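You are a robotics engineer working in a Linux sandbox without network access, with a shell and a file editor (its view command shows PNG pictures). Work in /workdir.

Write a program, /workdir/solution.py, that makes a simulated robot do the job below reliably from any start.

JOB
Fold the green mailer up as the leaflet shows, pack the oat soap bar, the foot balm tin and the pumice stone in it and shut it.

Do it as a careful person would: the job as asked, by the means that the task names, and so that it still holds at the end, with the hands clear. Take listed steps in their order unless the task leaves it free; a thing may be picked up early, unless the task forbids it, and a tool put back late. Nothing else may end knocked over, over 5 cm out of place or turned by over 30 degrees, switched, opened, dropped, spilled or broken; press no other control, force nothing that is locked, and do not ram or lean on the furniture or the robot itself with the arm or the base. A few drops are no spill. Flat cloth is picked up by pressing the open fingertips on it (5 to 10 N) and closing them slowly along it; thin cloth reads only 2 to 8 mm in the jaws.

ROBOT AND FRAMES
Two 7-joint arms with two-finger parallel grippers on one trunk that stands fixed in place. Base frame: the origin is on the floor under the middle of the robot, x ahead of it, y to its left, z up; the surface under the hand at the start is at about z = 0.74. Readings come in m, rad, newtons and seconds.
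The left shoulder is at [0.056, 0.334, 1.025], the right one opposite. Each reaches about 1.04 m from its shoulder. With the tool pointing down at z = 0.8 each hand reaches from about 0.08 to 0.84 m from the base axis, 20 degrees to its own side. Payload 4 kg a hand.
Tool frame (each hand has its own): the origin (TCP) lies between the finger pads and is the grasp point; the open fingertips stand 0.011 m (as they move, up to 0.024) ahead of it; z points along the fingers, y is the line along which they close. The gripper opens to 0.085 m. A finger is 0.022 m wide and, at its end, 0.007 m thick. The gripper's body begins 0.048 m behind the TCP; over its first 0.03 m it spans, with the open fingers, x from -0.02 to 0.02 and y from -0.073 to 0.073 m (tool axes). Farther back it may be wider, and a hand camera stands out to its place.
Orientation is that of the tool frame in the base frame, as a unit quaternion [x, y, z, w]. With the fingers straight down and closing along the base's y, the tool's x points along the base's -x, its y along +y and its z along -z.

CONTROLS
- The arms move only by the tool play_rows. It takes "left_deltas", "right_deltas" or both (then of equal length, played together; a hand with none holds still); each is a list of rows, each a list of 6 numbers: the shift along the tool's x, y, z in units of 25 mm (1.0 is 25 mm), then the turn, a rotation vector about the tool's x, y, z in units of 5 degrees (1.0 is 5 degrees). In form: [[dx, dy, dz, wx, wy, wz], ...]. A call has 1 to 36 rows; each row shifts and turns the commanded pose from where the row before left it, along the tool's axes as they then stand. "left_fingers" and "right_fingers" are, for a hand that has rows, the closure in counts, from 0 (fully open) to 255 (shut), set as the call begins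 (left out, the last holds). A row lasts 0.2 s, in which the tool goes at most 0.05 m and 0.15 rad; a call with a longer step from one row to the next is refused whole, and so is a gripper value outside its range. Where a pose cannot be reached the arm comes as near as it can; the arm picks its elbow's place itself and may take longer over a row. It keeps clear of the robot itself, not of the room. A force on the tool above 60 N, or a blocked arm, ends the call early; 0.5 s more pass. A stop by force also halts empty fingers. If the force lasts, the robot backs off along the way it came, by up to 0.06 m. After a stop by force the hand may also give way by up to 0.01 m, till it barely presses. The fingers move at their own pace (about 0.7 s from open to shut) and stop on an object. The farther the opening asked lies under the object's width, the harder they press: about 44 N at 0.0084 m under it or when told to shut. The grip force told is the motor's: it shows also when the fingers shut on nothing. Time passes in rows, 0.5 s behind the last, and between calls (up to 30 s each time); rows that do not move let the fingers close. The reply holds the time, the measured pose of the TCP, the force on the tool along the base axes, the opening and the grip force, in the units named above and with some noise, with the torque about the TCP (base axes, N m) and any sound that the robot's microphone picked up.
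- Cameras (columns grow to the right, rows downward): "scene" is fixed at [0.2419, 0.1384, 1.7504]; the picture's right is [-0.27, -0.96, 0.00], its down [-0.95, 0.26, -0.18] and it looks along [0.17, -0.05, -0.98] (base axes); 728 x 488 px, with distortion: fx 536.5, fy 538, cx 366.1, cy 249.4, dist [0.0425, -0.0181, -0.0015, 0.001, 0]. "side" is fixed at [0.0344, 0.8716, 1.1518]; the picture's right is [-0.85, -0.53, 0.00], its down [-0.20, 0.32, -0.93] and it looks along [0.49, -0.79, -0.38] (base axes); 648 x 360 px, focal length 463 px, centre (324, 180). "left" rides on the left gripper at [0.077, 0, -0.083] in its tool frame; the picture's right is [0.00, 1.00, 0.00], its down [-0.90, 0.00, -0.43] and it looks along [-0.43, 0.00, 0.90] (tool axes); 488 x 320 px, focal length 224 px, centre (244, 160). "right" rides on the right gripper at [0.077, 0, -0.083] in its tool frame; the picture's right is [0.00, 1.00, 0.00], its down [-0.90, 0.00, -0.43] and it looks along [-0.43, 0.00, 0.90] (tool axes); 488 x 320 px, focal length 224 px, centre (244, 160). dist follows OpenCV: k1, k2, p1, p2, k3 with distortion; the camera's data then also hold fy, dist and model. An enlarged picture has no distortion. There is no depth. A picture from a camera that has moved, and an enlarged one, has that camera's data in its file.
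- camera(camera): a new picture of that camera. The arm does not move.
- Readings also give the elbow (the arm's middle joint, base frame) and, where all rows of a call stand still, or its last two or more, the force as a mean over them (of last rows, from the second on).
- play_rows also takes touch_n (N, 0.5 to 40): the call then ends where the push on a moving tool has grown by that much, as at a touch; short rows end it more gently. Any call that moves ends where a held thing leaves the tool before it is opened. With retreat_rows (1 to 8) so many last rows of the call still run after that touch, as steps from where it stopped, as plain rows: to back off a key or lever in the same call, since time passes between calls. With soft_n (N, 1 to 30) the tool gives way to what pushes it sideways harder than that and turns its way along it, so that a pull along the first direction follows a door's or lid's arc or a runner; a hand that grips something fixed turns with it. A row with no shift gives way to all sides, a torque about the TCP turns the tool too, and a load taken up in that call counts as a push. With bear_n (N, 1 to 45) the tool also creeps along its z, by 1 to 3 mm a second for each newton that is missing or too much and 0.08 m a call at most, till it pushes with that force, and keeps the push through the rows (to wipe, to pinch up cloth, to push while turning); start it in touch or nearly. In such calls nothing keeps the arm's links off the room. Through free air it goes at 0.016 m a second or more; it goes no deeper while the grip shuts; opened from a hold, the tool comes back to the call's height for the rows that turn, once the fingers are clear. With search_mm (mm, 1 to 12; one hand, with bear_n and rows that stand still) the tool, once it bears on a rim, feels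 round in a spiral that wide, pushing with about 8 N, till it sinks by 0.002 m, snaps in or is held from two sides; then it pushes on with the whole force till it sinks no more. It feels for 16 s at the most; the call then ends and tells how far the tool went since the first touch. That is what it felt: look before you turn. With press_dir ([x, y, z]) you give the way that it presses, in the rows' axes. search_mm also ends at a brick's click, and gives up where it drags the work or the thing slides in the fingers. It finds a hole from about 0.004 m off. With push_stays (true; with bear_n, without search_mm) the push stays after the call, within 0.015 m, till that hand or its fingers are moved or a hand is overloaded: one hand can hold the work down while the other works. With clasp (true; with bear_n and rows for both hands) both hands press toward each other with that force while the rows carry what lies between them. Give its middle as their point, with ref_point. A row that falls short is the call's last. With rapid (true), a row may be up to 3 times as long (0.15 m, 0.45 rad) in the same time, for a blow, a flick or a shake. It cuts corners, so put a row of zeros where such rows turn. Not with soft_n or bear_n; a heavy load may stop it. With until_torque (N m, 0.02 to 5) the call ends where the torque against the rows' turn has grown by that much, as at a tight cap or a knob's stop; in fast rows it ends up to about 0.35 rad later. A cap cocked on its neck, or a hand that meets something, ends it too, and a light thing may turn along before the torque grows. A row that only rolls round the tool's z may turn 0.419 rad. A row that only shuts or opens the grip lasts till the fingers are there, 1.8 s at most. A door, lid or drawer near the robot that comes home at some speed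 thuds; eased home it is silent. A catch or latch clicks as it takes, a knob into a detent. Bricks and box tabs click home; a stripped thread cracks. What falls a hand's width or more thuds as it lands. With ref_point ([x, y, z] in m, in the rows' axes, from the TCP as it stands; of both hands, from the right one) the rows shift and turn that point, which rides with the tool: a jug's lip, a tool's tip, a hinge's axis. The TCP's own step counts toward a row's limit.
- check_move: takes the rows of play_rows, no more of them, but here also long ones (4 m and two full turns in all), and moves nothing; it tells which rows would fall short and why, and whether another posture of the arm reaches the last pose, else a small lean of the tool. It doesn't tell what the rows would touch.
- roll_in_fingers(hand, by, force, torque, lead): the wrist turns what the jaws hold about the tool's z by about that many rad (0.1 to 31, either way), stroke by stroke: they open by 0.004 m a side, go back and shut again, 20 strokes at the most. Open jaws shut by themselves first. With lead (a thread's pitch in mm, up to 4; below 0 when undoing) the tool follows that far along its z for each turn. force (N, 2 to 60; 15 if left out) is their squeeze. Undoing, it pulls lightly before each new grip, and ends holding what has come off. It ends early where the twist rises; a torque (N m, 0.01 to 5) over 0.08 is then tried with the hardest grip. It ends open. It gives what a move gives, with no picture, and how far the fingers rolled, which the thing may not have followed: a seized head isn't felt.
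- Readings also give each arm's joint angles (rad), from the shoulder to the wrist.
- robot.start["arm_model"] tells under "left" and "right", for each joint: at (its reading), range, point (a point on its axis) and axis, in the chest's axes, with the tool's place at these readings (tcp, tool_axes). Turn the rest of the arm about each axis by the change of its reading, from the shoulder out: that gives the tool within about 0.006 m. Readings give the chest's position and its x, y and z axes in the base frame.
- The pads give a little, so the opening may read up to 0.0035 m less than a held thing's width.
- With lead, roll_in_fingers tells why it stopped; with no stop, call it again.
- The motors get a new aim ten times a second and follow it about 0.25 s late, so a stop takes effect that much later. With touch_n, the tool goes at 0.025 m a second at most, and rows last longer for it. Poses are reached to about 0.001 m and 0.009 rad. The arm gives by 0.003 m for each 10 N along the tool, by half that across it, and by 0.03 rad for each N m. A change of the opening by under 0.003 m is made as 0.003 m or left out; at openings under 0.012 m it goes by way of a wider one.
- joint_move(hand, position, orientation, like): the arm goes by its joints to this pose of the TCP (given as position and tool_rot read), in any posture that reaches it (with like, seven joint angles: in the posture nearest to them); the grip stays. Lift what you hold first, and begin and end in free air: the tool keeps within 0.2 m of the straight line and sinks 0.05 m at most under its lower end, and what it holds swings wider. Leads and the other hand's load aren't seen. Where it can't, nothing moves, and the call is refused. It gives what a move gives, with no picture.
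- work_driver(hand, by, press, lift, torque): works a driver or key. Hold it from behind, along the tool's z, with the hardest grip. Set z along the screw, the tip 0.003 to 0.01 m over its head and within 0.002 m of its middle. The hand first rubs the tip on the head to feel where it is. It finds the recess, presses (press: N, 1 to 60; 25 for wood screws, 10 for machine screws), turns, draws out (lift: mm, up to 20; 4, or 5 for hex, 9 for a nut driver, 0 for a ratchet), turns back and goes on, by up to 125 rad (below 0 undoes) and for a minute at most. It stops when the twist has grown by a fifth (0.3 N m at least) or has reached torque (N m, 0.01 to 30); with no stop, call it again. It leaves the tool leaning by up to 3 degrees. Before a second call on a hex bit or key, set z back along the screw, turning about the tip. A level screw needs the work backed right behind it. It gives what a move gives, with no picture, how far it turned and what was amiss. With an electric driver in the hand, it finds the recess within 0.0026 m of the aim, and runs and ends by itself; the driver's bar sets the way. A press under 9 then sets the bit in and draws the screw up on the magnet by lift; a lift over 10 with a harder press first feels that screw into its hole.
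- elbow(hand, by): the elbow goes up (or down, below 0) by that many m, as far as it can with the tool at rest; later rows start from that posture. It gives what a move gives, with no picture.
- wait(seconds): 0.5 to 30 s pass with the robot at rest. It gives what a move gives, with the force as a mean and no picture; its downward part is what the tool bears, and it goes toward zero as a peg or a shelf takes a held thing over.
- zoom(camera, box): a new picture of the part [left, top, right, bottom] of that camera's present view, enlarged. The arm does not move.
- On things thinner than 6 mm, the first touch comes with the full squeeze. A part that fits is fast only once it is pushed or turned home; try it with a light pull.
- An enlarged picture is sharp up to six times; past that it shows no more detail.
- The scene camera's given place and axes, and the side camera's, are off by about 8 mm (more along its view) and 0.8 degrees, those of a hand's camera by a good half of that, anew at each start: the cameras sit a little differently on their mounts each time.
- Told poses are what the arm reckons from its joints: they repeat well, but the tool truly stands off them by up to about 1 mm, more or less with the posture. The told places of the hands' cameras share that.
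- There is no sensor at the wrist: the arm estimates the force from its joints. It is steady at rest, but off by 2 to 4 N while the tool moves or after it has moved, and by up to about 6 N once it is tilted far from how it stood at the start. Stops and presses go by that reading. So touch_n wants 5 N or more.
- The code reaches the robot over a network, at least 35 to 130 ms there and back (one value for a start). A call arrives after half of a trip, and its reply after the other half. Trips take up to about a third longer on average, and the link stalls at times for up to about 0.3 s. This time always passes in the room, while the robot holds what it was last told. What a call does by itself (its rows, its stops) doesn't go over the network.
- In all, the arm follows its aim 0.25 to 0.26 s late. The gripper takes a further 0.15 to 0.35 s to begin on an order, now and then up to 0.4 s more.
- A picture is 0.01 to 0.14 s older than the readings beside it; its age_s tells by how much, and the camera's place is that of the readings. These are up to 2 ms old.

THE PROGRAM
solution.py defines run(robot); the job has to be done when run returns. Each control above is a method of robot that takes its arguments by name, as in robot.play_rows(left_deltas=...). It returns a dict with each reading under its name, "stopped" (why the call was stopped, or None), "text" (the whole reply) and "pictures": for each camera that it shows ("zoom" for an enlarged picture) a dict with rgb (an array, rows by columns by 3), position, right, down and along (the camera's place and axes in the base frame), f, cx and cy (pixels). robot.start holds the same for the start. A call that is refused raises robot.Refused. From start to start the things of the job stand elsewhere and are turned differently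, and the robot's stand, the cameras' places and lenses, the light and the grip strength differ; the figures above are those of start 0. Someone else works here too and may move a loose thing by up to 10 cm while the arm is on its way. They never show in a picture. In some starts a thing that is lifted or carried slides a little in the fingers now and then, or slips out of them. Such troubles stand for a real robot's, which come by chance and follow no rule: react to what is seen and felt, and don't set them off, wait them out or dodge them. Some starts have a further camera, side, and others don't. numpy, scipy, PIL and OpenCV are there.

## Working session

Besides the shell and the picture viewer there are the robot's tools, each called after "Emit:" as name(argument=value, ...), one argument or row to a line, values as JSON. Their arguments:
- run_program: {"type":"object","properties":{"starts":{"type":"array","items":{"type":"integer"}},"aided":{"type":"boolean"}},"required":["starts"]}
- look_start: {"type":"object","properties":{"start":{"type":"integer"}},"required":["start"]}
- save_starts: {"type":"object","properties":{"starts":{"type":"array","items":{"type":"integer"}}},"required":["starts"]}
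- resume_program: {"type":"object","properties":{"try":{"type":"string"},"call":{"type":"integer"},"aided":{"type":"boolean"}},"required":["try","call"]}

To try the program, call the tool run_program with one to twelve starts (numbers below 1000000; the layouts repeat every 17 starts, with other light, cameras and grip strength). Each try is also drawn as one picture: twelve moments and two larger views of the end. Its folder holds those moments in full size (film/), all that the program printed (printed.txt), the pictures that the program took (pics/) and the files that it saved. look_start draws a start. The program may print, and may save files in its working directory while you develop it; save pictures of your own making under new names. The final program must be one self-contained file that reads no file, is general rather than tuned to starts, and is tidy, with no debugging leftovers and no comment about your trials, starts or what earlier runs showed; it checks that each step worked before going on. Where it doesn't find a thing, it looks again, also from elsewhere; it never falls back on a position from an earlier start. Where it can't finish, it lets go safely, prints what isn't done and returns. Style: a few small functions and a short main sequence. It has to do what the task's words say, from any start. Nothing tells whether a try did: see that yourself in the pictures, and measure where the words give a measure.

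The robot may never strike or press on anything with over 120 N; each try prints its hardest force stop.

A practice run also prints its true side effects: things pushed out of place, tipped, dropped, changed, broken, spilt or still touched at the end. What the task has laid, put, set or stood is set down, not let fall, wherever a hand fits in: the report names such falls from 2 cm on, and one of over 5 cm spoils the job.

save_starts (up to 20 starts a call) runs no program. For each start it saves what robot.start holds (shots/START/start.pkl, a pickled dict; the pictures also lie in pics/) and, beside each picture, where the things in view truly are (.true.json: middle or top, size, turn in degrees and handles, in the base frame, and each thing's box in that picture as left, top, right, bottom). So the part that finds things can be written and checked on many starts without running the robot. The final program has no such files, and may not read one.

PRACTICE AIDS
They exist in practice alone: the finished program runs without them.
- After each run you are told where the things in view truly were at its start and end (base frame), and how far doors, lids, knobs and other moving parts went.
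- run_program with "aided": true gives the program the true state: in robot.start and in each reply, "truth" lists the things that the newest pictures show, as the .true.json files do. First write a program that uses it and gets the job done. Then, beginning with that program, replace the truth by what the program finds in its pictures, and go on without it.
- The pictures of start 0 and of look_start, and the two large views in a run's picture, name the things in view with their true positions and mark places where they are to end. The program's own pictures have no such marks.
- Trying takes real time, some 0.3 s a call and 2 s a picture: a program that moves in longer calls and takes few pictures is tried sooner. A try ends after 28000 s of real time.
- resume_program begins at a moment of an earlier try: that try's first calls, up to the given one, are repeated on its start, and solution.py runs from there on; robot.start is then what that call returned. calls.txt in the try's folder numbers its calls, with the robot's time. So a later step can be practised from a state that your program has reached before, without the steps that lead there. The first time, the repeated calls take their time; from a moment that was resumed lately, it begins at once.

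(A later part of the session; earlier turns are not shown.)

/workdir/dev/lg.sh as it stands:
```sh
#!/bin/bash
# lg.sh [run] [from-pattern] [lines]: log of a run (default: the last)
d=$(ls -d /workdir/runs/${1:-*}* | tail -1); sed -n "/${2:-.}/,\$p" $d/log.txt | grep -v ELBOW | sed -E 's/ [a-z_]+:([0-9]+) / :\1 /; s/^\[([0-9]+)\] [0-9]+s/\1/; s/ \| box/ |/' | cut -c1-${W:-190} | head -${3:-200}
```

```bash
cd /workdir; dev/lg.sh; cat src/d_fold.py
```

```text
== raise_front
60 :641 |l [-125,0,80] F[0,-1,2] g0/17 |r [124,-1,81] F[0,0,0] g0/20 | 402,217,-90 
   LOOK[64] err 1.2,0.3,0.4 q1.00 0.1s back=54/55 lid=2/-1 tuck=2/2
65 :648 |l [-125,1,12] F[-1,-2,1] g0/17 |r [125,0,12] F[0,0,0] g0/19 | 402,217,-90 
66 :649 |l [-126,43,3] F[-2,-8,18] g0/14 |r [124,38,3] F[-1,-6,12] g0/19 | 440,218,-90 
67 :641 |l [-125,0,80] F[0,1,0] g0/17 |r [125,0,80] F[0,1,0] g0/19 | 441,217,-90 
   LOOK[69] err 1.2,-0.5,-0.1 q1.00 0.2s back=52/55 lid=2/-1 tuck=2/2
70 :731 |l [-17,97,129] F[0,0,2] g0/18 |r [37,-101,91] F[-1,1,0] g66/0 | 441,217,-90 back=52 front=1 lid=2 tuck=1
   LOOK[73] err 0.8,-1.1,-0.0 q0.95 0.1s back=51/52 lid=4/2 tuck=-2/1
74 :732 |l [-17,119,117] F[1,0,1] g0/17 |r [37,-100,29] F[-2,-1,0] g66/0 | 441,217,-90 back=52 front=1 lid=2 tuck=1
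75 :733 |l [-16,146,95] F[1,-3,1] g0/18 | 441,217,-90 TILT8 back=50 front=1 lid=2 tuck=1
76 :734 |r [37,-69,30] F[0,-1,1] g66/0 | 441,217,-90 TILT8 back=50 front=1 lid=2 tuck=1
77 :735 |l [-17,119,118] F[-1,1,1] g0/17 | 441,217,-90 TILT8 back=50 front=1 lid=2 tuck=1
78 :736 |l [-5,14,20] F[-4,2,1] g0/18 | 442,217,-90 TILT8 back=50 front=1 lid=2
79 :737 |l [-5,15,8] F[-5,1,23] g0/17 | 442,216,-89 back=50 front=18 lid=2
80 :738 |r [37,-87,78] F[0,0,0] g66/0 | 443,216,-89 back=50 front=62 lid=2
   LOOK[82] err 3.4,-3.3,0.7 q0.98 0.3s back=47/50 front=54/62 lid=6/2 tuck=-1/1
== fold_right_ears
83 :752 |l [-66,5,13] F[-1,1,1] g0/18 |r [150,-102,40] F[-1,-1,0] g0/18 | 442,216,-89 back=50 front=62
85 :754 |l [-65,5,7] F[-4,-2,26] g0/13 | 442,216,-89 back=50 front=62
   LOOK[87] err 0.7,-0.1,-0.2 q0.91 0.2s back=49/50 front=61/62 lid=6/2 tuck=-1/1
89 :759 |r [115,-101,15] F[1,0,1] g0/18 | 442,216,-89 back=50 front=62
90 :760 |r [57,-42,22] F[0,-1,0] g0/18 | 442,216,-89 back=50 front=56 Rfe=159
91 :762 |r [129,1,70] F[-1,2,2] g0/19 | 442,216,-89 back=50 front=55 Rfe=81
   LOOK[93] err 0.4,-0.0,-0.3 q0.91 0.3s Rfe=81/81 back=49/50 front=55/55 lid=5/2 tuck=-1/1
94 :759 |r [116,100,17] F[-1,1,1] g0/18 | 442,216,-89 back=50 front=55
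95 :760 |r [57,46,19] F[1,0,2] g0/18 | 442,216,-89 back=48 front=55 Rbe=160 Rfe=81
96 :762 |r [129,0,71] F[-1,0,0] g0/18 | 442,216,-89 back=48 front=55 Rbe=81 Rfe=81
   LOOK[98] err 0.1,-0.0,-0.3 q0.92 0.3s Rbe=82/81 Rfe=80/81 back=48/48 front=55/55 lid=5/2 tuck=-1/1
== fold_left_ears
99 :752 |l [-151,-103,41] F[-1,2,1] g0/18 |r [47,-8,13] F[0,0,1] g0/17 | 441,219,-89 back=48 front=55 Rbe=81 Rfe=81
100 :754 |r [47,-7,5] F[3,0,16] g0/18 | 441,219,-89 back=48 front=55 Rbe=81 Rfe=81
   LOOK[102] err -0.0,-0.4,-0.2 q0.90 0.2s Rbe=81/81 Rfe=80/81 back=46/48 front=55/55 lid=5/2 tuck=-1/1
104 :759 |l [-116,-100,16] F[-3,1,2] g0/18 | 441,219,-89 back=48 front=55 Rbe=81 Rfe=81
105 :760 |l [-57,-43,23] F[-1,1,2] g0/17 | 442,219,-90 back=48 front=56 Lfe=161 Rbe=81 Rfe=81
106 :762 |l [-130,0,70] F[-1,1,0] g0/18 | 442,219,-90 back=48 front=56 Lfe=81 Rbe=81 Rfe=81
   LOOK[108] err 0.7,0.1,0.1 q0.86 0.4s Lfe=80/81 Rbe=82/81 Rfe=80/81 back=46/48 front=56/56 lid=6/2 tuck=-1/1
110 :759 |l [-117,100,17] F[0,0,0] g0/18 | 442,219,-90 back=48 front=56 Rbe=81 Rfe=81
111 :760 |l [-57,46,20] F[1,-1,0] g0/18 | 442,219,-90 back=49 front=56 Lbe=160 Lfe=81 lid=2 Rbe=81 Rfe=81
112 :762 |l [-130,0,70] F[0,1,-1] g0/17 | 442,219,-90 back=48 front=56 Lbe=81 Lfe=81 Rbe=81 Rfe=81
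   LOOK[114] err 1.1,-0.1,0.2 q0.85 0.3s Lbe=81/81 Lfe=80/81 Rbe=83/81 Rfe=80/81 back=48/48 front=56/56 lid=6/2 tuck=-1/1
== stand_walls
115 :786 |l [-92,12,81] F[-1,0,2] g85/0 |r [119,-70,110] F[0,0,-1] g0/18 | 441,217,-90 back=48 front=56 Lbe=81 Lfe=81 lid=2 Rfe=81
   LOOK[118] err 0.6,-0.2,0.3 q0.97 0.2s Lbe=81/81 Lfe=81/81 Rbe=84/81 Rfe=80/81 back=47/48 front=54/56 lid=3/2 tuck=-1/1
119 :789 |l [-92,-5,60] F[0,2,7] g86/1 | 441,217,-90 back=64 front=57 Lbe=84 Lfe=82 lid=2 Rfe=81
120 :791 |l [-90,1,57] F[0,0,7] g61/1 | 441,217,-90 back=65 front=77 Lbe=82 Lfe=84 lid=2 Rfe=81
121 :791 |l [-89,6,53] F[-2,-1,7] g44/0 | 441,217,-90 back=70 front=87 Lbe=83 Lfe=86 lid=2 Rfe=81
122 :791 |l [-89,7,48] F[-1,0,9] g26/0 | 441,217,-90 back=80 front=92 Lbe=84 Lfe=86 lid=2 Rfe=81
123 :791 |l [-88,7,44] F[-3,-1,11] g14/0 | 441,217,-90 back=87 front=93 Lbe=85 Lfe=87 Lo=1 lid=1 Rfe=81
   LOOK[125] err 0.2,-0.2,0.1 q0.96 0.4s Lbe=86/85 Lfe=84/87 Rbe=86/81 Rfe=86/81 back=86/87 front=93/93 lid=3/1 tuck=-1/1
126 :795 |r [88,-17,55] F[0,-2,1] g28/0 | 441,217,-90 front=93 Lbe=85 Lfe=88 Lo=1 Rbe=81 Rfe=81
127 :796 |r [88,12,14] F[-1,-1,2] g28/0 | 441,217,-90 Lbe=85 Lfe=88 Lo=1 Rbe=81 Rfe=81
128 :797 |r [85,12,14] F[1,-1,1] g3/19 | 441,217,-90 front=92 Lbe=85 Lfe=88 Rbe=90 Rfe=90
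== roll_left_wall
129 :804 |l [-197,-9,91] F[2,1,2] g66/0 | 441,217,-90 back=88 front=92 lid=1 Rbe=90 Rfe=90
   LOOK[132] err 1.3,1.2,0.0 q0.98 0.2s Lbe=87/85 Lfe=84/88 Rbe=90/90 Rfe=86/90 back=89/88 front=95/92 lid=-1/1 tuck=1/1
133 :807 |l [-197,-9,30] F[0,0,2] g66/0 |r [86,10,15] F[-1,-2,0] g3/19 | 441,216,-90 TILT7 back=88 front=92 Rbe=90 Rfe=90 Ro=6
134 :808 |l [-166,-9,30] F[-2,0,0] g66/0 | 441,216,-90 TILT7 front=92 Lfe=82 Rbe=90 Rfe=90 Ro=6
135 :809 |r [83,11,16] F[-2,-1,1] g3/19 | 441,218,-90 front=92 Lbe=81 Lfe=82 Li=4 Lo=8 Lt=5 Rbe=90 Rfe=90
136 :810 |l [-210,-9,105] F[0,0,-1] g66/0 | 441,218,-90 back=87 front=90 Li=1 Lt=1 lid=1 Rbe=90 Rfe=90
   LOOK[138] err 0.9,0.9,-0.2 q0.92 0.5s Lbe=87/81 Lfe=84/82 Li=1/1 Lo=22/8 Lt=3/1 Rbe=92/90 Rfe=86/90 back=89/87 front=92/90 lid=-2/1 tuck=4/1
139 :824 |l [-223,-5,23] F[-1,2,1] g0/19 | 441,218,-90 back=87 front=90 Li=1 Lo=23 Lt=1 Rbe=90 Rfe=90
140 :825 |l [-124,-5,80] F[-2,2,-2] g0/19 | 440,218,-90 front=90 Lbe=86 Lfe=88 Li=4 Lo=68 Lt=5 Rbe=90 Rfe=91
141 :826 |l [-121,-5,81] F[-2,1,-1] g48/0 | 440,218,-90 front=90 Lbe=89 Lfe=89 Li=4 Lo=85 Lt=5 Rbe=90 Rfe=90
142 :827 |l [-70,-6,38] F[2,1,3] g48/0 | 439,217,-89 front=90 Lbe=90 Lfe=90 Li=24 Lo=90 Lt=99 Rbe=91 Rfe=91
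143 :828 |l [-73,-5,31] F[4,1,3] g37/1 | 440,219,-90 front=90 Lbe=90 Lfe=90 Li=38 Lo=90 Lt=99 Rbe=89 Rfe=89
144 :829 |l [-79,-5,22] F[4,1,2] g24/1 | 440,219,-90 front=90 Lbe=90 Lfe=90 Li=60 Lo=90 Lt=99 Rbe=89 Rfe=89
145 :833 |l [-82,-5,22] F[6,1,7] g21/15 | 441,219,-90 front=90 Lbe=89 Lfe=89 Li=75 Lo=89 Lt=89 Rbe=89 Rfe=89
146 :833 |l [-83,-5,22] F[6,0,9] g18/20 | 441,219,-90 front=90 Lbe=89 Lfe=89 Li=85 Lo=89 Lt=82 Rbe=89 Rfe=89
147 :833 |l [-84,-5,22] F[5,0,8] g17/17 | 441,219,-90 front=90 Lbe=89 Lfe=89 Li=90 Lo=89 Lt=79 Rbe=89 Rfe=89
148 :833 |l [-84,-5,22] F[5,-3,20] g17/16 | 441,219,-90 front=90 Lbe=89 Lfe=90 Li=93 Lo=90 Lt=77 Rbe=89 Rfe=89
149 :833 |l [-84,-5,20] F[3,0,6] g17/4 | 441,219,-90 front=90 Lbe=89 Lfe=89 Li=93 Lo=89 Lt=77 Rbe=89 Rfe=89
150 :833 |l [-86,-6,18] F[2,0,1] g10/0 | 441,218,-90 front=90 Lbe=90 Lfe=90 Li=100 Lo=90 Lt=80 Rbe=89 Rfe=89
    > heard: click, click
    > stopped in row 2 (left hand): the held thing left the tool; the commanded pose is now the measured one
151 :833 |l [-85,-5,18] F[1,-1,1] g10/1 | 441,218,-90 front=90 Lbe=90 Lfe=90 Li=100 Lo=90 Lt=80 Rbe=90 Rfe=90
152 :833 |l [-85,-5,18] F[1,0,0] g10/8 | 441,218,-90 front=90 Lbe=90 Lfe=90 Li=99 Lo=90 Lt=81 Rbe=90 Rfe=90
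153 :833 |l [-85,-5,17] F[0,-2,9] g10/9 | 441,217,-90 front=90 Lbe=90 Lfe=90 Li=99 Lo=90 Lt=81 Rbe=90 Rfe=90
154 :833 |l [-83,-5,18] F[1,-1,-2] g15/0 | 441,218,-90 front=90 Lbe=89 Lfe=90 Li=98 Lo=90 Lt=81 Rbe=90 Rfe=90
155 :833 |l [-85,-5,18] F[1,-1,-2] g10/1 | 441,217,-90 front=90 Lbe=90 Lfe=90 Li=98 Lo=90 Lt=81 Rbe=90 Rfe=90
156 :833 |l [-85,-5,18] F[2,-1,-2] g10/15 | 441,217,-90 front=90 Lbe=90 Lfe=90 Li=99 Lo=90 Lt=82 Rbe=90 Rfe=90
157 :833 |l [-85,-5,18] F[1,-3,10] g10/14 | 441,217,-90 front=90 Lbe=90 Lfe=90 Li=99 Lo=90 Lt=82 Rbe=90 Rfe=90
FAILED in roll_left_wall at call 157: the tabs of the left wall do not click


# ---------------------------------------------------------------- finding the blank and laying it square

def above(rig, x, y, z, spin):
    """A hand that points straight down, given in the base frame."""
    return rig.local(np.array([x, y, z], float), aim(spin))


def survey(rig):
    """Finds the blank, the tray and the leaflet, and calibrates both hand cameras on the blank."""
    rig.posture(LEFT, above(rig, 430, 330, 1060, 0))
    rig.posture(RIGHT, above(rig, 430, -130, 1060, 0))
    cameras = {(side, i): 5 if i < 3 else 0.5 for side in HAND for i in range(6)}
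    for shift in 0, 60, -40:
        views = []
        for spin, left, right in (0, 330, -130), (90, 190, -90):
            rig.move({LEFT: [above(rig, 440 + shift, left, 1045, spin)], RIGHT: [above(rig, 440 + shift, right, 1045, -spin)]}, {LEFT: 85, RIGHT: 85})
            views += rig.views()
        rig.state.update(find_blank(views[2:], rig.state))
        x, y, _ = rig.world(np.array([0, 40, 0]), DOWN)[0].clip((380, 100, 0), (480, 230, 0))
        for spin, ahead in (90, 0), (-20, 30):
            rig.move({side: [above(rig, x + ahead, y - 130 * side, 930, -spin * side)] for side in HAND})
            views += rig.views()
        state, share = fit(views, rig.state, {'x': 30, 'y': 30, 'yaw': 8, **cameras}, (24, 24, 12, 12, 6, 6, 4, 4, 3, 3))
        if share > 0.9:
            rig.state, rig.table = state, Table(views[:4], state)
            return
    raise Failed('the flat blank is not found')


def footprint(angles):
    """Box-frame points along those edges of the mailer that lie near the table."""
    corners = np.vstack([points for points, _ in slabs(defaultdict(float, {**angles, 'x': 0, 'y': 0, 'yaw': 0}))])
    rim = (corners[RIM_FROM] + RIM_SHARE * (corners[RIM_TO] - corners[RIM_FROM]))[::2]
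    return rim[rim[:, 2] < TABLE + 30, :2]


def work_places(table):
    """Where to raise the lid and where to fold the rest, with room for the fingers at the edges."""
    x, y = np.meshgrid(np.arange(table.edge + 60, max(410, table.edge + 61), 5), np.arange(215, 400, 5))
    later = np.maximum(table.edge + 145, 445 + 0.4 * (y - 215))
    room = np.minimum(table.room(np.vstack([footprint({}), [(-50, 303), (0, 303)]]), x, y, -90),
                      table.room(np.vstack([footprint({'back': 45}), [(255, -20), (255, 20)]]), later, y, -90))
    best = (2 * y - x + 50 * (5 - room).clip(0)).argmin()
    return (x.flat[best], y.flat[best]), (later.flat[best], y.flat[best])


def next_place(table, state, goal):
    """The next x, y and yaw on the blank's way to the goal, clear of the tray and the leaflet."""
    outline, steps = footprint(state), np.arange(-150, 151, 10)
    turn = np.clip(-90 - state['yaw'], -26, 26)
    x, y = np.meshgrid(goal[0] + steps, goal[1] + steps)
    cost = np.hypot(x - goal[0], y - goal[1]) + 5 * (table.edge + 25 + 125 * abs(cos(state['yaw'] + turn)) - x).clip(0)
    room = table.room(outline, state['x'], state['y'], state['yaw'])
    for t in 0.25, 0.5, 0.75, 1:
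        there = table.room(outline, state['x'] + t * (x - state['x']), state['y'] + t * (y - state['y']), state['yaw'] + t * turn)
        cost += 10 * (min(room + 15 * t, 10 + abs(turn) / 3) - there).clip(0)
    return x.flat[cost.argmin()], y.flat[cost.argmin()], state['yaw'] + turn


def slide(rig, goal):
    """Both hands press on the side walls and slide and turn the blank until its lid points away from the robot."""
    def pressing(side, z, x=None, y=None, yaw=None):
        origin, B = box_frame(rig.state if x is None else {'x': x, 'y': y, 'yaw': yaw})
        R = aim(-30) if side == RIGHT else aim(30)
        lean = rot('z', -90) @ (rot('x', 12) @ rot('y', 18) if side == RIGHT else rot('y', -8)) @ rot('z', 90)
        return rig.local(*pose(origin + B @ (125 * side, 0, z), lean @ R))

    for _ in range(12):
        rig.arrive({side: [rig.shifted(side, 0, 0, 20), pressing(side, 80)] for side in HAND}, {LEFT: 0, RIGHT: 0})
        start = np.array([rig.state[k] for k in ('x', 'y', 'yaw')])
        if np.linalg.norm(start[:2] - goal) < 8 and abs(start[2] + 90) < 3:
            return
        end = np.array(next_place(rig.table, rig.state, goal))
        way = (end - start) * (1, 1, 1.35)
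        count = int(max(abs(way[2]) / 4, np.linalg.norm(way[:2]) / 12)) + 1
        rig.move({side: [pressing(side, 12)] for side in HAND})
        rig.move({side: [pressing(side, -4)] + [pressing(side, -4, *start + way * i / count) for i in range(1, count + 1)] for side in HAND}, step=12)
        rig.state.update(zip(('x', 'y', 'yaw'), end))
    raise Failed('the blank does not come square')


def square_up(rig):
    slide(rig, work_places(rig.table)[0])


# ---------------------------------------------------------------- folding the box

class Crease:
    """Poses of a hand that lifts the panels beyond one crease of the floor with its outer finger."""

    def __init__(self, turn, offset, length, along, gap, side=0):
        self.turn, self.offset, self.length, self.along, self.gap = rot('z', turn), offset, length, along, gap
        self.flip, self.rolls = side or 1, -side or 1

    def at(self, u, z, lean, roll=0, yaw=0, point=None):
        """u outward from the crease and z up, the wrist leaning outward; by default for the outer pad's corner."""
        point = np.array(point or (9 * self.rolls, -self.gap / 2, reach(self.gap))) * (self.flip, self.flip, 1)
        R = rot('z', yaw * self.rolls) @ aim(0 if self.flip > 0 else 180, lean, roll * self.rolls)
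        return pose(self.turn @ (self.along, -self.offset - u, z), self.turn @ R, point)

    def under(self, angle, inset=12, lean=42, roll=15, yaw=0):
        """The pad's corner so far under the free edge of the panels, raised to that angle."""
        radius = self.length - inset
        return self.at(radius * cos(angle), radius * sin(angle) - 1, lean, roll, yaw)

    def beside(self, z):
        return self.at(self.length + 14, z, 42, 15)

    def prop(self):
        return self.at(self.length - 17, 9, 42, 15)


def corner_on(R, normal):
    """The point of the shut fingertips that meets a face with this outward normal."""
    x, y, _ = np.clip(-4 * R.T @ normal, -1, 1)
    return TIP + (11 * x, 7 * y, 0)


def holding(side, x, y, front, out):
    """The way of a hand that comes from its own side to hold the floor down, and its pose as it presses."""
    R = aim(90 - 150 * side, front, side * out)
    return [pose((x, y, 12), R, TIP + (0, 0, 60)), pose((x, y, 12), R)], pose((x, y, out / 7 - 7), R)


def raise_back(rig):
    """A pad lifts the lid's far edge by friction, rolls its corner under it and swings it well past upright."""
    crease, R = Crease(180, 54, 214.5, 25, 50), aim(0, 33, 20)
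    beside = lambda z: crease.at(224.5, z, 4, 0, -5)
    for side in HAND:
        rig.posture(side, pose((150 * side, 0, 200), aim(90 - 90 * side)))
    for inset in 4, 6, 8, 5:
        rig.arrive({LEFT: [beside(70)], RIGHT: [rig.shifted(RIGHT, 0, 0, 15), pose((20, -42, 60), R)]}, {LEFT: 50}, 55)
        rig.move({LEFT: [beside(10)], RIGHT: [pose((20, -42, 12), R)]})
        rig.move({LEFT: [beside(-1.5)], RIGHT: [pose((20, -42, -3), R)]}, step=5)
        rig.look()
        scoop = [crease.under(a, inset, 4, roll, -5) for a, roll in ((0, 0), (0, 0), (2, 0), (4, 10), (7, 24))]
        rig.go(LEFT, scoop + [crease.under(11, 3, 14, 24, 2), crease.under(16, 2, 21, 24, 2)], step=6, turn=5)
        up = [crease.under(a, a / 12, 18 + a / 5, 24, 2) for a in (24, 30, 36, 42)]
        up += [crease.under(*k) for k in ((48, 6, 28, 22, 2), (54, 14, 30, 15), (60, 22, 30, 8))]
        over = [crease.under(a, 25, 25 - 0.3 * (a - 68), 0) for a in (*range(68, 133, 8), *range(124, 63, -6))]
        rig.go(LEFT, up + over + [crease.under(64, -30, 25, 0)], step=27)
        rig.go(LEFT, [pose((-30, 150, 275), aim(180))])
        rig.look({'back': 55, 'lid': 6, 'tuck': 2})
        if rig.state['back'] > 40:
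            return
    raise Failed('the back wall does not rise')


def raise_front(rig):
    """The left hand tips the blank back by its lid, so that the right can get a finger under the front wall."""
    def tipping(angle, R=aim(90, 12, -10)):
        back, lid = rot('x', rig.state['back'] - angle), rot('x', rig.state['back'] + rig.state['lid'] - angle)
        return pose((-20, 54.1, 1.5) + back @ (0, 58, 0) + lid @ (0, 82, 1.5), R, corner_on(R, lid[:, 2]))

    crease = Crease(0, 54, 58, 28, 66)
    way, press = holding(LEFT, -5, 15, 10, 35)
    for _ in range(3):
        slide(rig, work_places(rig.table)[1])
        rig.arrive({LEFT: [pose((-60, 40, 150), aim(100, 10, -10)), tipping(-14)], RIGHT: [crease.beside(70)]}, {RIGHT: 66})
        rig.move({LEFT: [tipping(-3)], RIGHT: [crease.beside(9)]})
        rig.go(LEFT, [tipping(4), tipping(11)], step=6)
        rig.go(RIGHT, [crease.prop()], step=12)
        rig.go(LEFT, [tipping(4), tipping(-3)], step=6)
        rig.go(LEFT, [tipping(-14), pose((-50, 20, 110), aim(170, 10, -15)), way[0], pose((-5, 15, 20), press[1])])
        rig.go(LEFT, [press], step=5)
        rig.go(RIGHT, [crease.under(a) for a in (30, 42, 55, 68, *range(80, 131, 10), *range(120, 49, -10))] + [crease.under(45, -25)], step=12)
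        rig.look({'front': 60})
        if rig.state['front'] > 45:
            return
        rig.move({LEFT: way[::-1], RIGHT: [rig.shifted(RIGHT, 30, 0, 40)]})
    raise Failed('the front wall does not rise')


def fold_ears(rig, side, leave):
    """One hand holds the floor while the other sweeps the two ears of its side inwards."""
    def tip(end, x, y, z, out, front=0):
        return pose((side * x, end * y, z), aim(90 - 90 * side, front * (end > 0), side * out))

    way, press = holding(LEFT, -65, 5, 15, 28) if side == RIGHT else holding(RIGHT, 48, -8, 2, 22)
    rig.move({side: leave[side] + [tip(-1, 150, 102, 40, 38)], -side: leave[-side] + way}, {LEFT: 0, RIGHT: 0})
    rig.set_elbow(-side)
    rig.go(-side, [press], step=6)
    rig.look()
    for end, ear in (-1, 'front ear'), (1, 'back ear'):
        rig.set_elbow(side)
        at, back = (lambda *k: tip(end, *k)), end > 0
        rig.go(side, [at(160, -20, 80, 30), at(170, 70, 45, 38), at(150, 102, 30, 38)] * back + [at(116, 100, 16, 38)])
        rig.go(side, [at(116, 80, 16, 36), at(114, 60, 18, 32, 8), at(108, 42, 22, 20 + 8 * back, 22), at(92, 30, 24, 10, 24),
                      at(74, 31, 23, 0, 22), at(57, 43 + 4 * back, 22 - 3 * back, 0, 12)], step=10)
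        rig.go(side, [at(74, 31, 26, 0, 18), at(92, 24, 30, 10, 20), at(110, 5, 40, 15, 15), at(130, 0, 70, 25, 10)], step=12)
        rig.look({(ear, side): 78})
        if rig.state[ear, side] < 50:
            raise Failed(f'the {HAND[side]} {ear} is not folded in')


def fold_right_ears(rig):
    fold_ears(rig, RIGHT, {RIGHT: [rig.shifted(RIGHT, 30, -10, 10)], LEFT: [rig.shifted(LEFT, 0, 0, 15)]})


def fold_left_ears(rig):
    fold_ears(rig, LEFT, {LEFT: [rig.shifted(LEFT, -30, -10, 50), pose((-160, -40, 90), aim(200, 10, -35))],
                          RIGHT: [pose((110, -5, 110), aim(-30, 10, 22))]})


def at_right_ears(x, back, gap):
    return pose((x, 11, 14), aim(90, 35), (0, 0, reach(gap) + back))


def stand_walls(rig):
    """The left hand draws the front and back walls upright by their ears; the right pinches its ears together."""
    def jaws(x, y, z, front, gap):
        return pose((x, y, z), aim(180, front, -14), (0, 0, reach(gap)))

    rig.arrive({LEFT: [jaws(-105, 12, 110, -7, 85), jaws(-92, 12, 80, -7, 85)],
                RIGHT: [rig.shifted(RIGHT, 15, -5, 75), pose((125, -45, 110), aim(20, 20, 20)), pose((120, -70, 110), aim(90, 30, 10))]},
               {LEFT: 85, RIGHT: 0})
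    rig.go(LEFT, [jaws(-92, 12, 63.5, -7, 85), jaws(-91, -5, 62, -7, 85), jaws(-91, -5, 57, 0, 85)], step=6, turn=4)
    for x, y, z, front, gap in (-90, 0, 54, 4, 62), (-89, 6, 50, 9, 44), (-88, 6, 45, 13, 26), (-87, 7, 39.5, 15, 14):
        rig.go(LEFT, [jaws(x, y, z, front, gap)], gap, still=1)
    rig.look({'front': 89, 'back': 88, **{(ear, s): 86 for ear in ('front ear', 'back ear') for s in HAND}})
    if min(rig.state['front'], rig.state['back']) < 78:
        raise Failed('the front and back walls do not stand upright')
    rig.go(RIGHT, [at_right_ears(88, 75, 28), at_right_ears(88, 50, 28)], 28)
    rig.go(RIGHT, [at_right_ears(88, 0, 28)], step=12)
    rig.go(RIGHT, [at_right_ears(85, 0, 3)], 0, still=3)


def lift_side(rig, side, leave):
    """The hand that holds the box tips it, so that the other can get under the side wall and bend it up."""
    crease, tip = Crease(90 * side, 88.3, 120.2, 0, 66, side), rot('y', -7 * side)
    for attempt in range(3):
        rig.arrive({side: leave * (attempt == 0) + [crease.beside(70)]}, {side: 66}, 85 - 10 * side)
        p, R = level = rig.local(*rig.goal[-side])
        pivot = np.array([-90 * side, 0, 0])
        rig.move({side: [crease.beside(9)], -side: [(pivot + tip @ (p - pivot), tip @ R)]}, step=20, turn=2.5)
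        rig.go(side, [crease.prop()], step=12)
        rig.go(-side, [level], turn=2.5)
        rig.go(side, [crease.under(a, 14) for a in (14, 24, 34, 44, 54, 64, 54, 44, 34, 24)] + [crease.under(20, -25), crease.under(30, -50)], step=20)
        rig.look({('outer', side): 28, ('top', side): 2, ('inner', side): 2})
        if rig.state['outer', side] + rig.state['top', side] / 2 > 15:
            return
    raise Failed(f'the {HAND[side]} wall does not rise')


def roll_side(rig, side):
    """Pushes the side wall upright, rolls its inner half over the ears and pinches it until the tabs click."""
    crease = Crease(90 * side, 88.3, 120.2, -5 * side, 0, side)

    def pad(u, z, lean, gap):
        return crease.at(u, z, lean, 15, point=(0, gap / 2, reach(gap)))

    rig.go(side, [pad(150, 60, 48, 0), pad(135, 22, 48, 0)], 0)
    rig.go(side, [pad(100, 20, 48, 0)] + [pad(86 * cos(a), 86 * sin(a), 48 - (a - 20) / 3.5, 0) for a in (20, 32, 44, 56, 66)], step=15)
    rig.go(side, [pad(11, 92, 30, 48)], 48, still=1)
    rig.go(side, [pad(-10, 96, 27, 48), pad(-31, 85, 20, 48), pad(-42, 65, 10, 48), pad(-44, 49, 4, 48), pad(-43, 36, 0, 48)], step=9)
    rig.go(side, [pad(-33.5, 30, 0, 36)], 36, still=1)
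    rig.go(side, [pad(-21.5, 21, 0, 24)], 24, still=1)
    for squeeze in 8, 6, 4:
        heard = ''
        for u, z, gap in (-12.5, 18, 15), (-8.5, 18, 10), (-3.5 - squeeze / 2, 18, squeeze), (-3.5 - squeeze / 2, 13, squeeze):
            rig.go(side, [pad(u, z, 0, gap)], gap, step=10 if z > 15 else 2.5, still=1)
            heard += rig.reply['text']
        if 'click' in heard:
            break
    else:
        raise Failed(f'the tabs of the {HAND[side]} wall do not click')
    rig.settle({('outer', side): 90, ('top', side): 85, ('inner', side): 95, ('front ear', side): 90, ('back ear', side): 90})


def roll_left_wall(rig):
    lift_side(rig, LEFT, [rig.shifted(LEFT, -12, -12, 50)])
    roll_side(rig, LEFT)


def roll_right_wall(rig):
    rig.go(RIGHT, gap=24, still=2)
    rig.go(RIGHT, [at_right_ears(87, 0, 24), at_right_ears(88, 75, 24)], step=25)
    lift_side(rig, RIGHT, [pose((150, -40, 90), aim(60, 20, 15))])
    roll_side(rig, RIGHT)
    rig.settle({'front': 89, 'back': 90})


def finish_box(rig):
    """Both hands slide the box to where the right one can pack it, then press the wall tops flat."""
    grips = {side: rig.shifted(side, 0, 0, 4) for side in HAND}
    rig.move({side: [grips[side]] for side in HAND}, step=4)
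    rig.state.update(y=max(210, rig.state['y'] - 110), yaw=-90)
    rig.move({side: [grips[side]] for side in HAND}, step=12, turn=2)
    rig.move({}, {LEFT: 22, RIGHT: 22}, still=2)
    rig.move({side: [rig.shifted(side, 0, -20, 75)] for side in HAND})
    rig.look()
    for side in RIGHT, LEFT:
        top = lambda z: pose((84 * side, 0, z), aim(90, 15))
        rig.go(side, [top(80), top(66)], 0)
        rig.go(side, [top(52)], step=3, still=1)
        rig.go(side, [top(100)])
        rig.settle({('top', side): 88, ('inner', side): 92})
```

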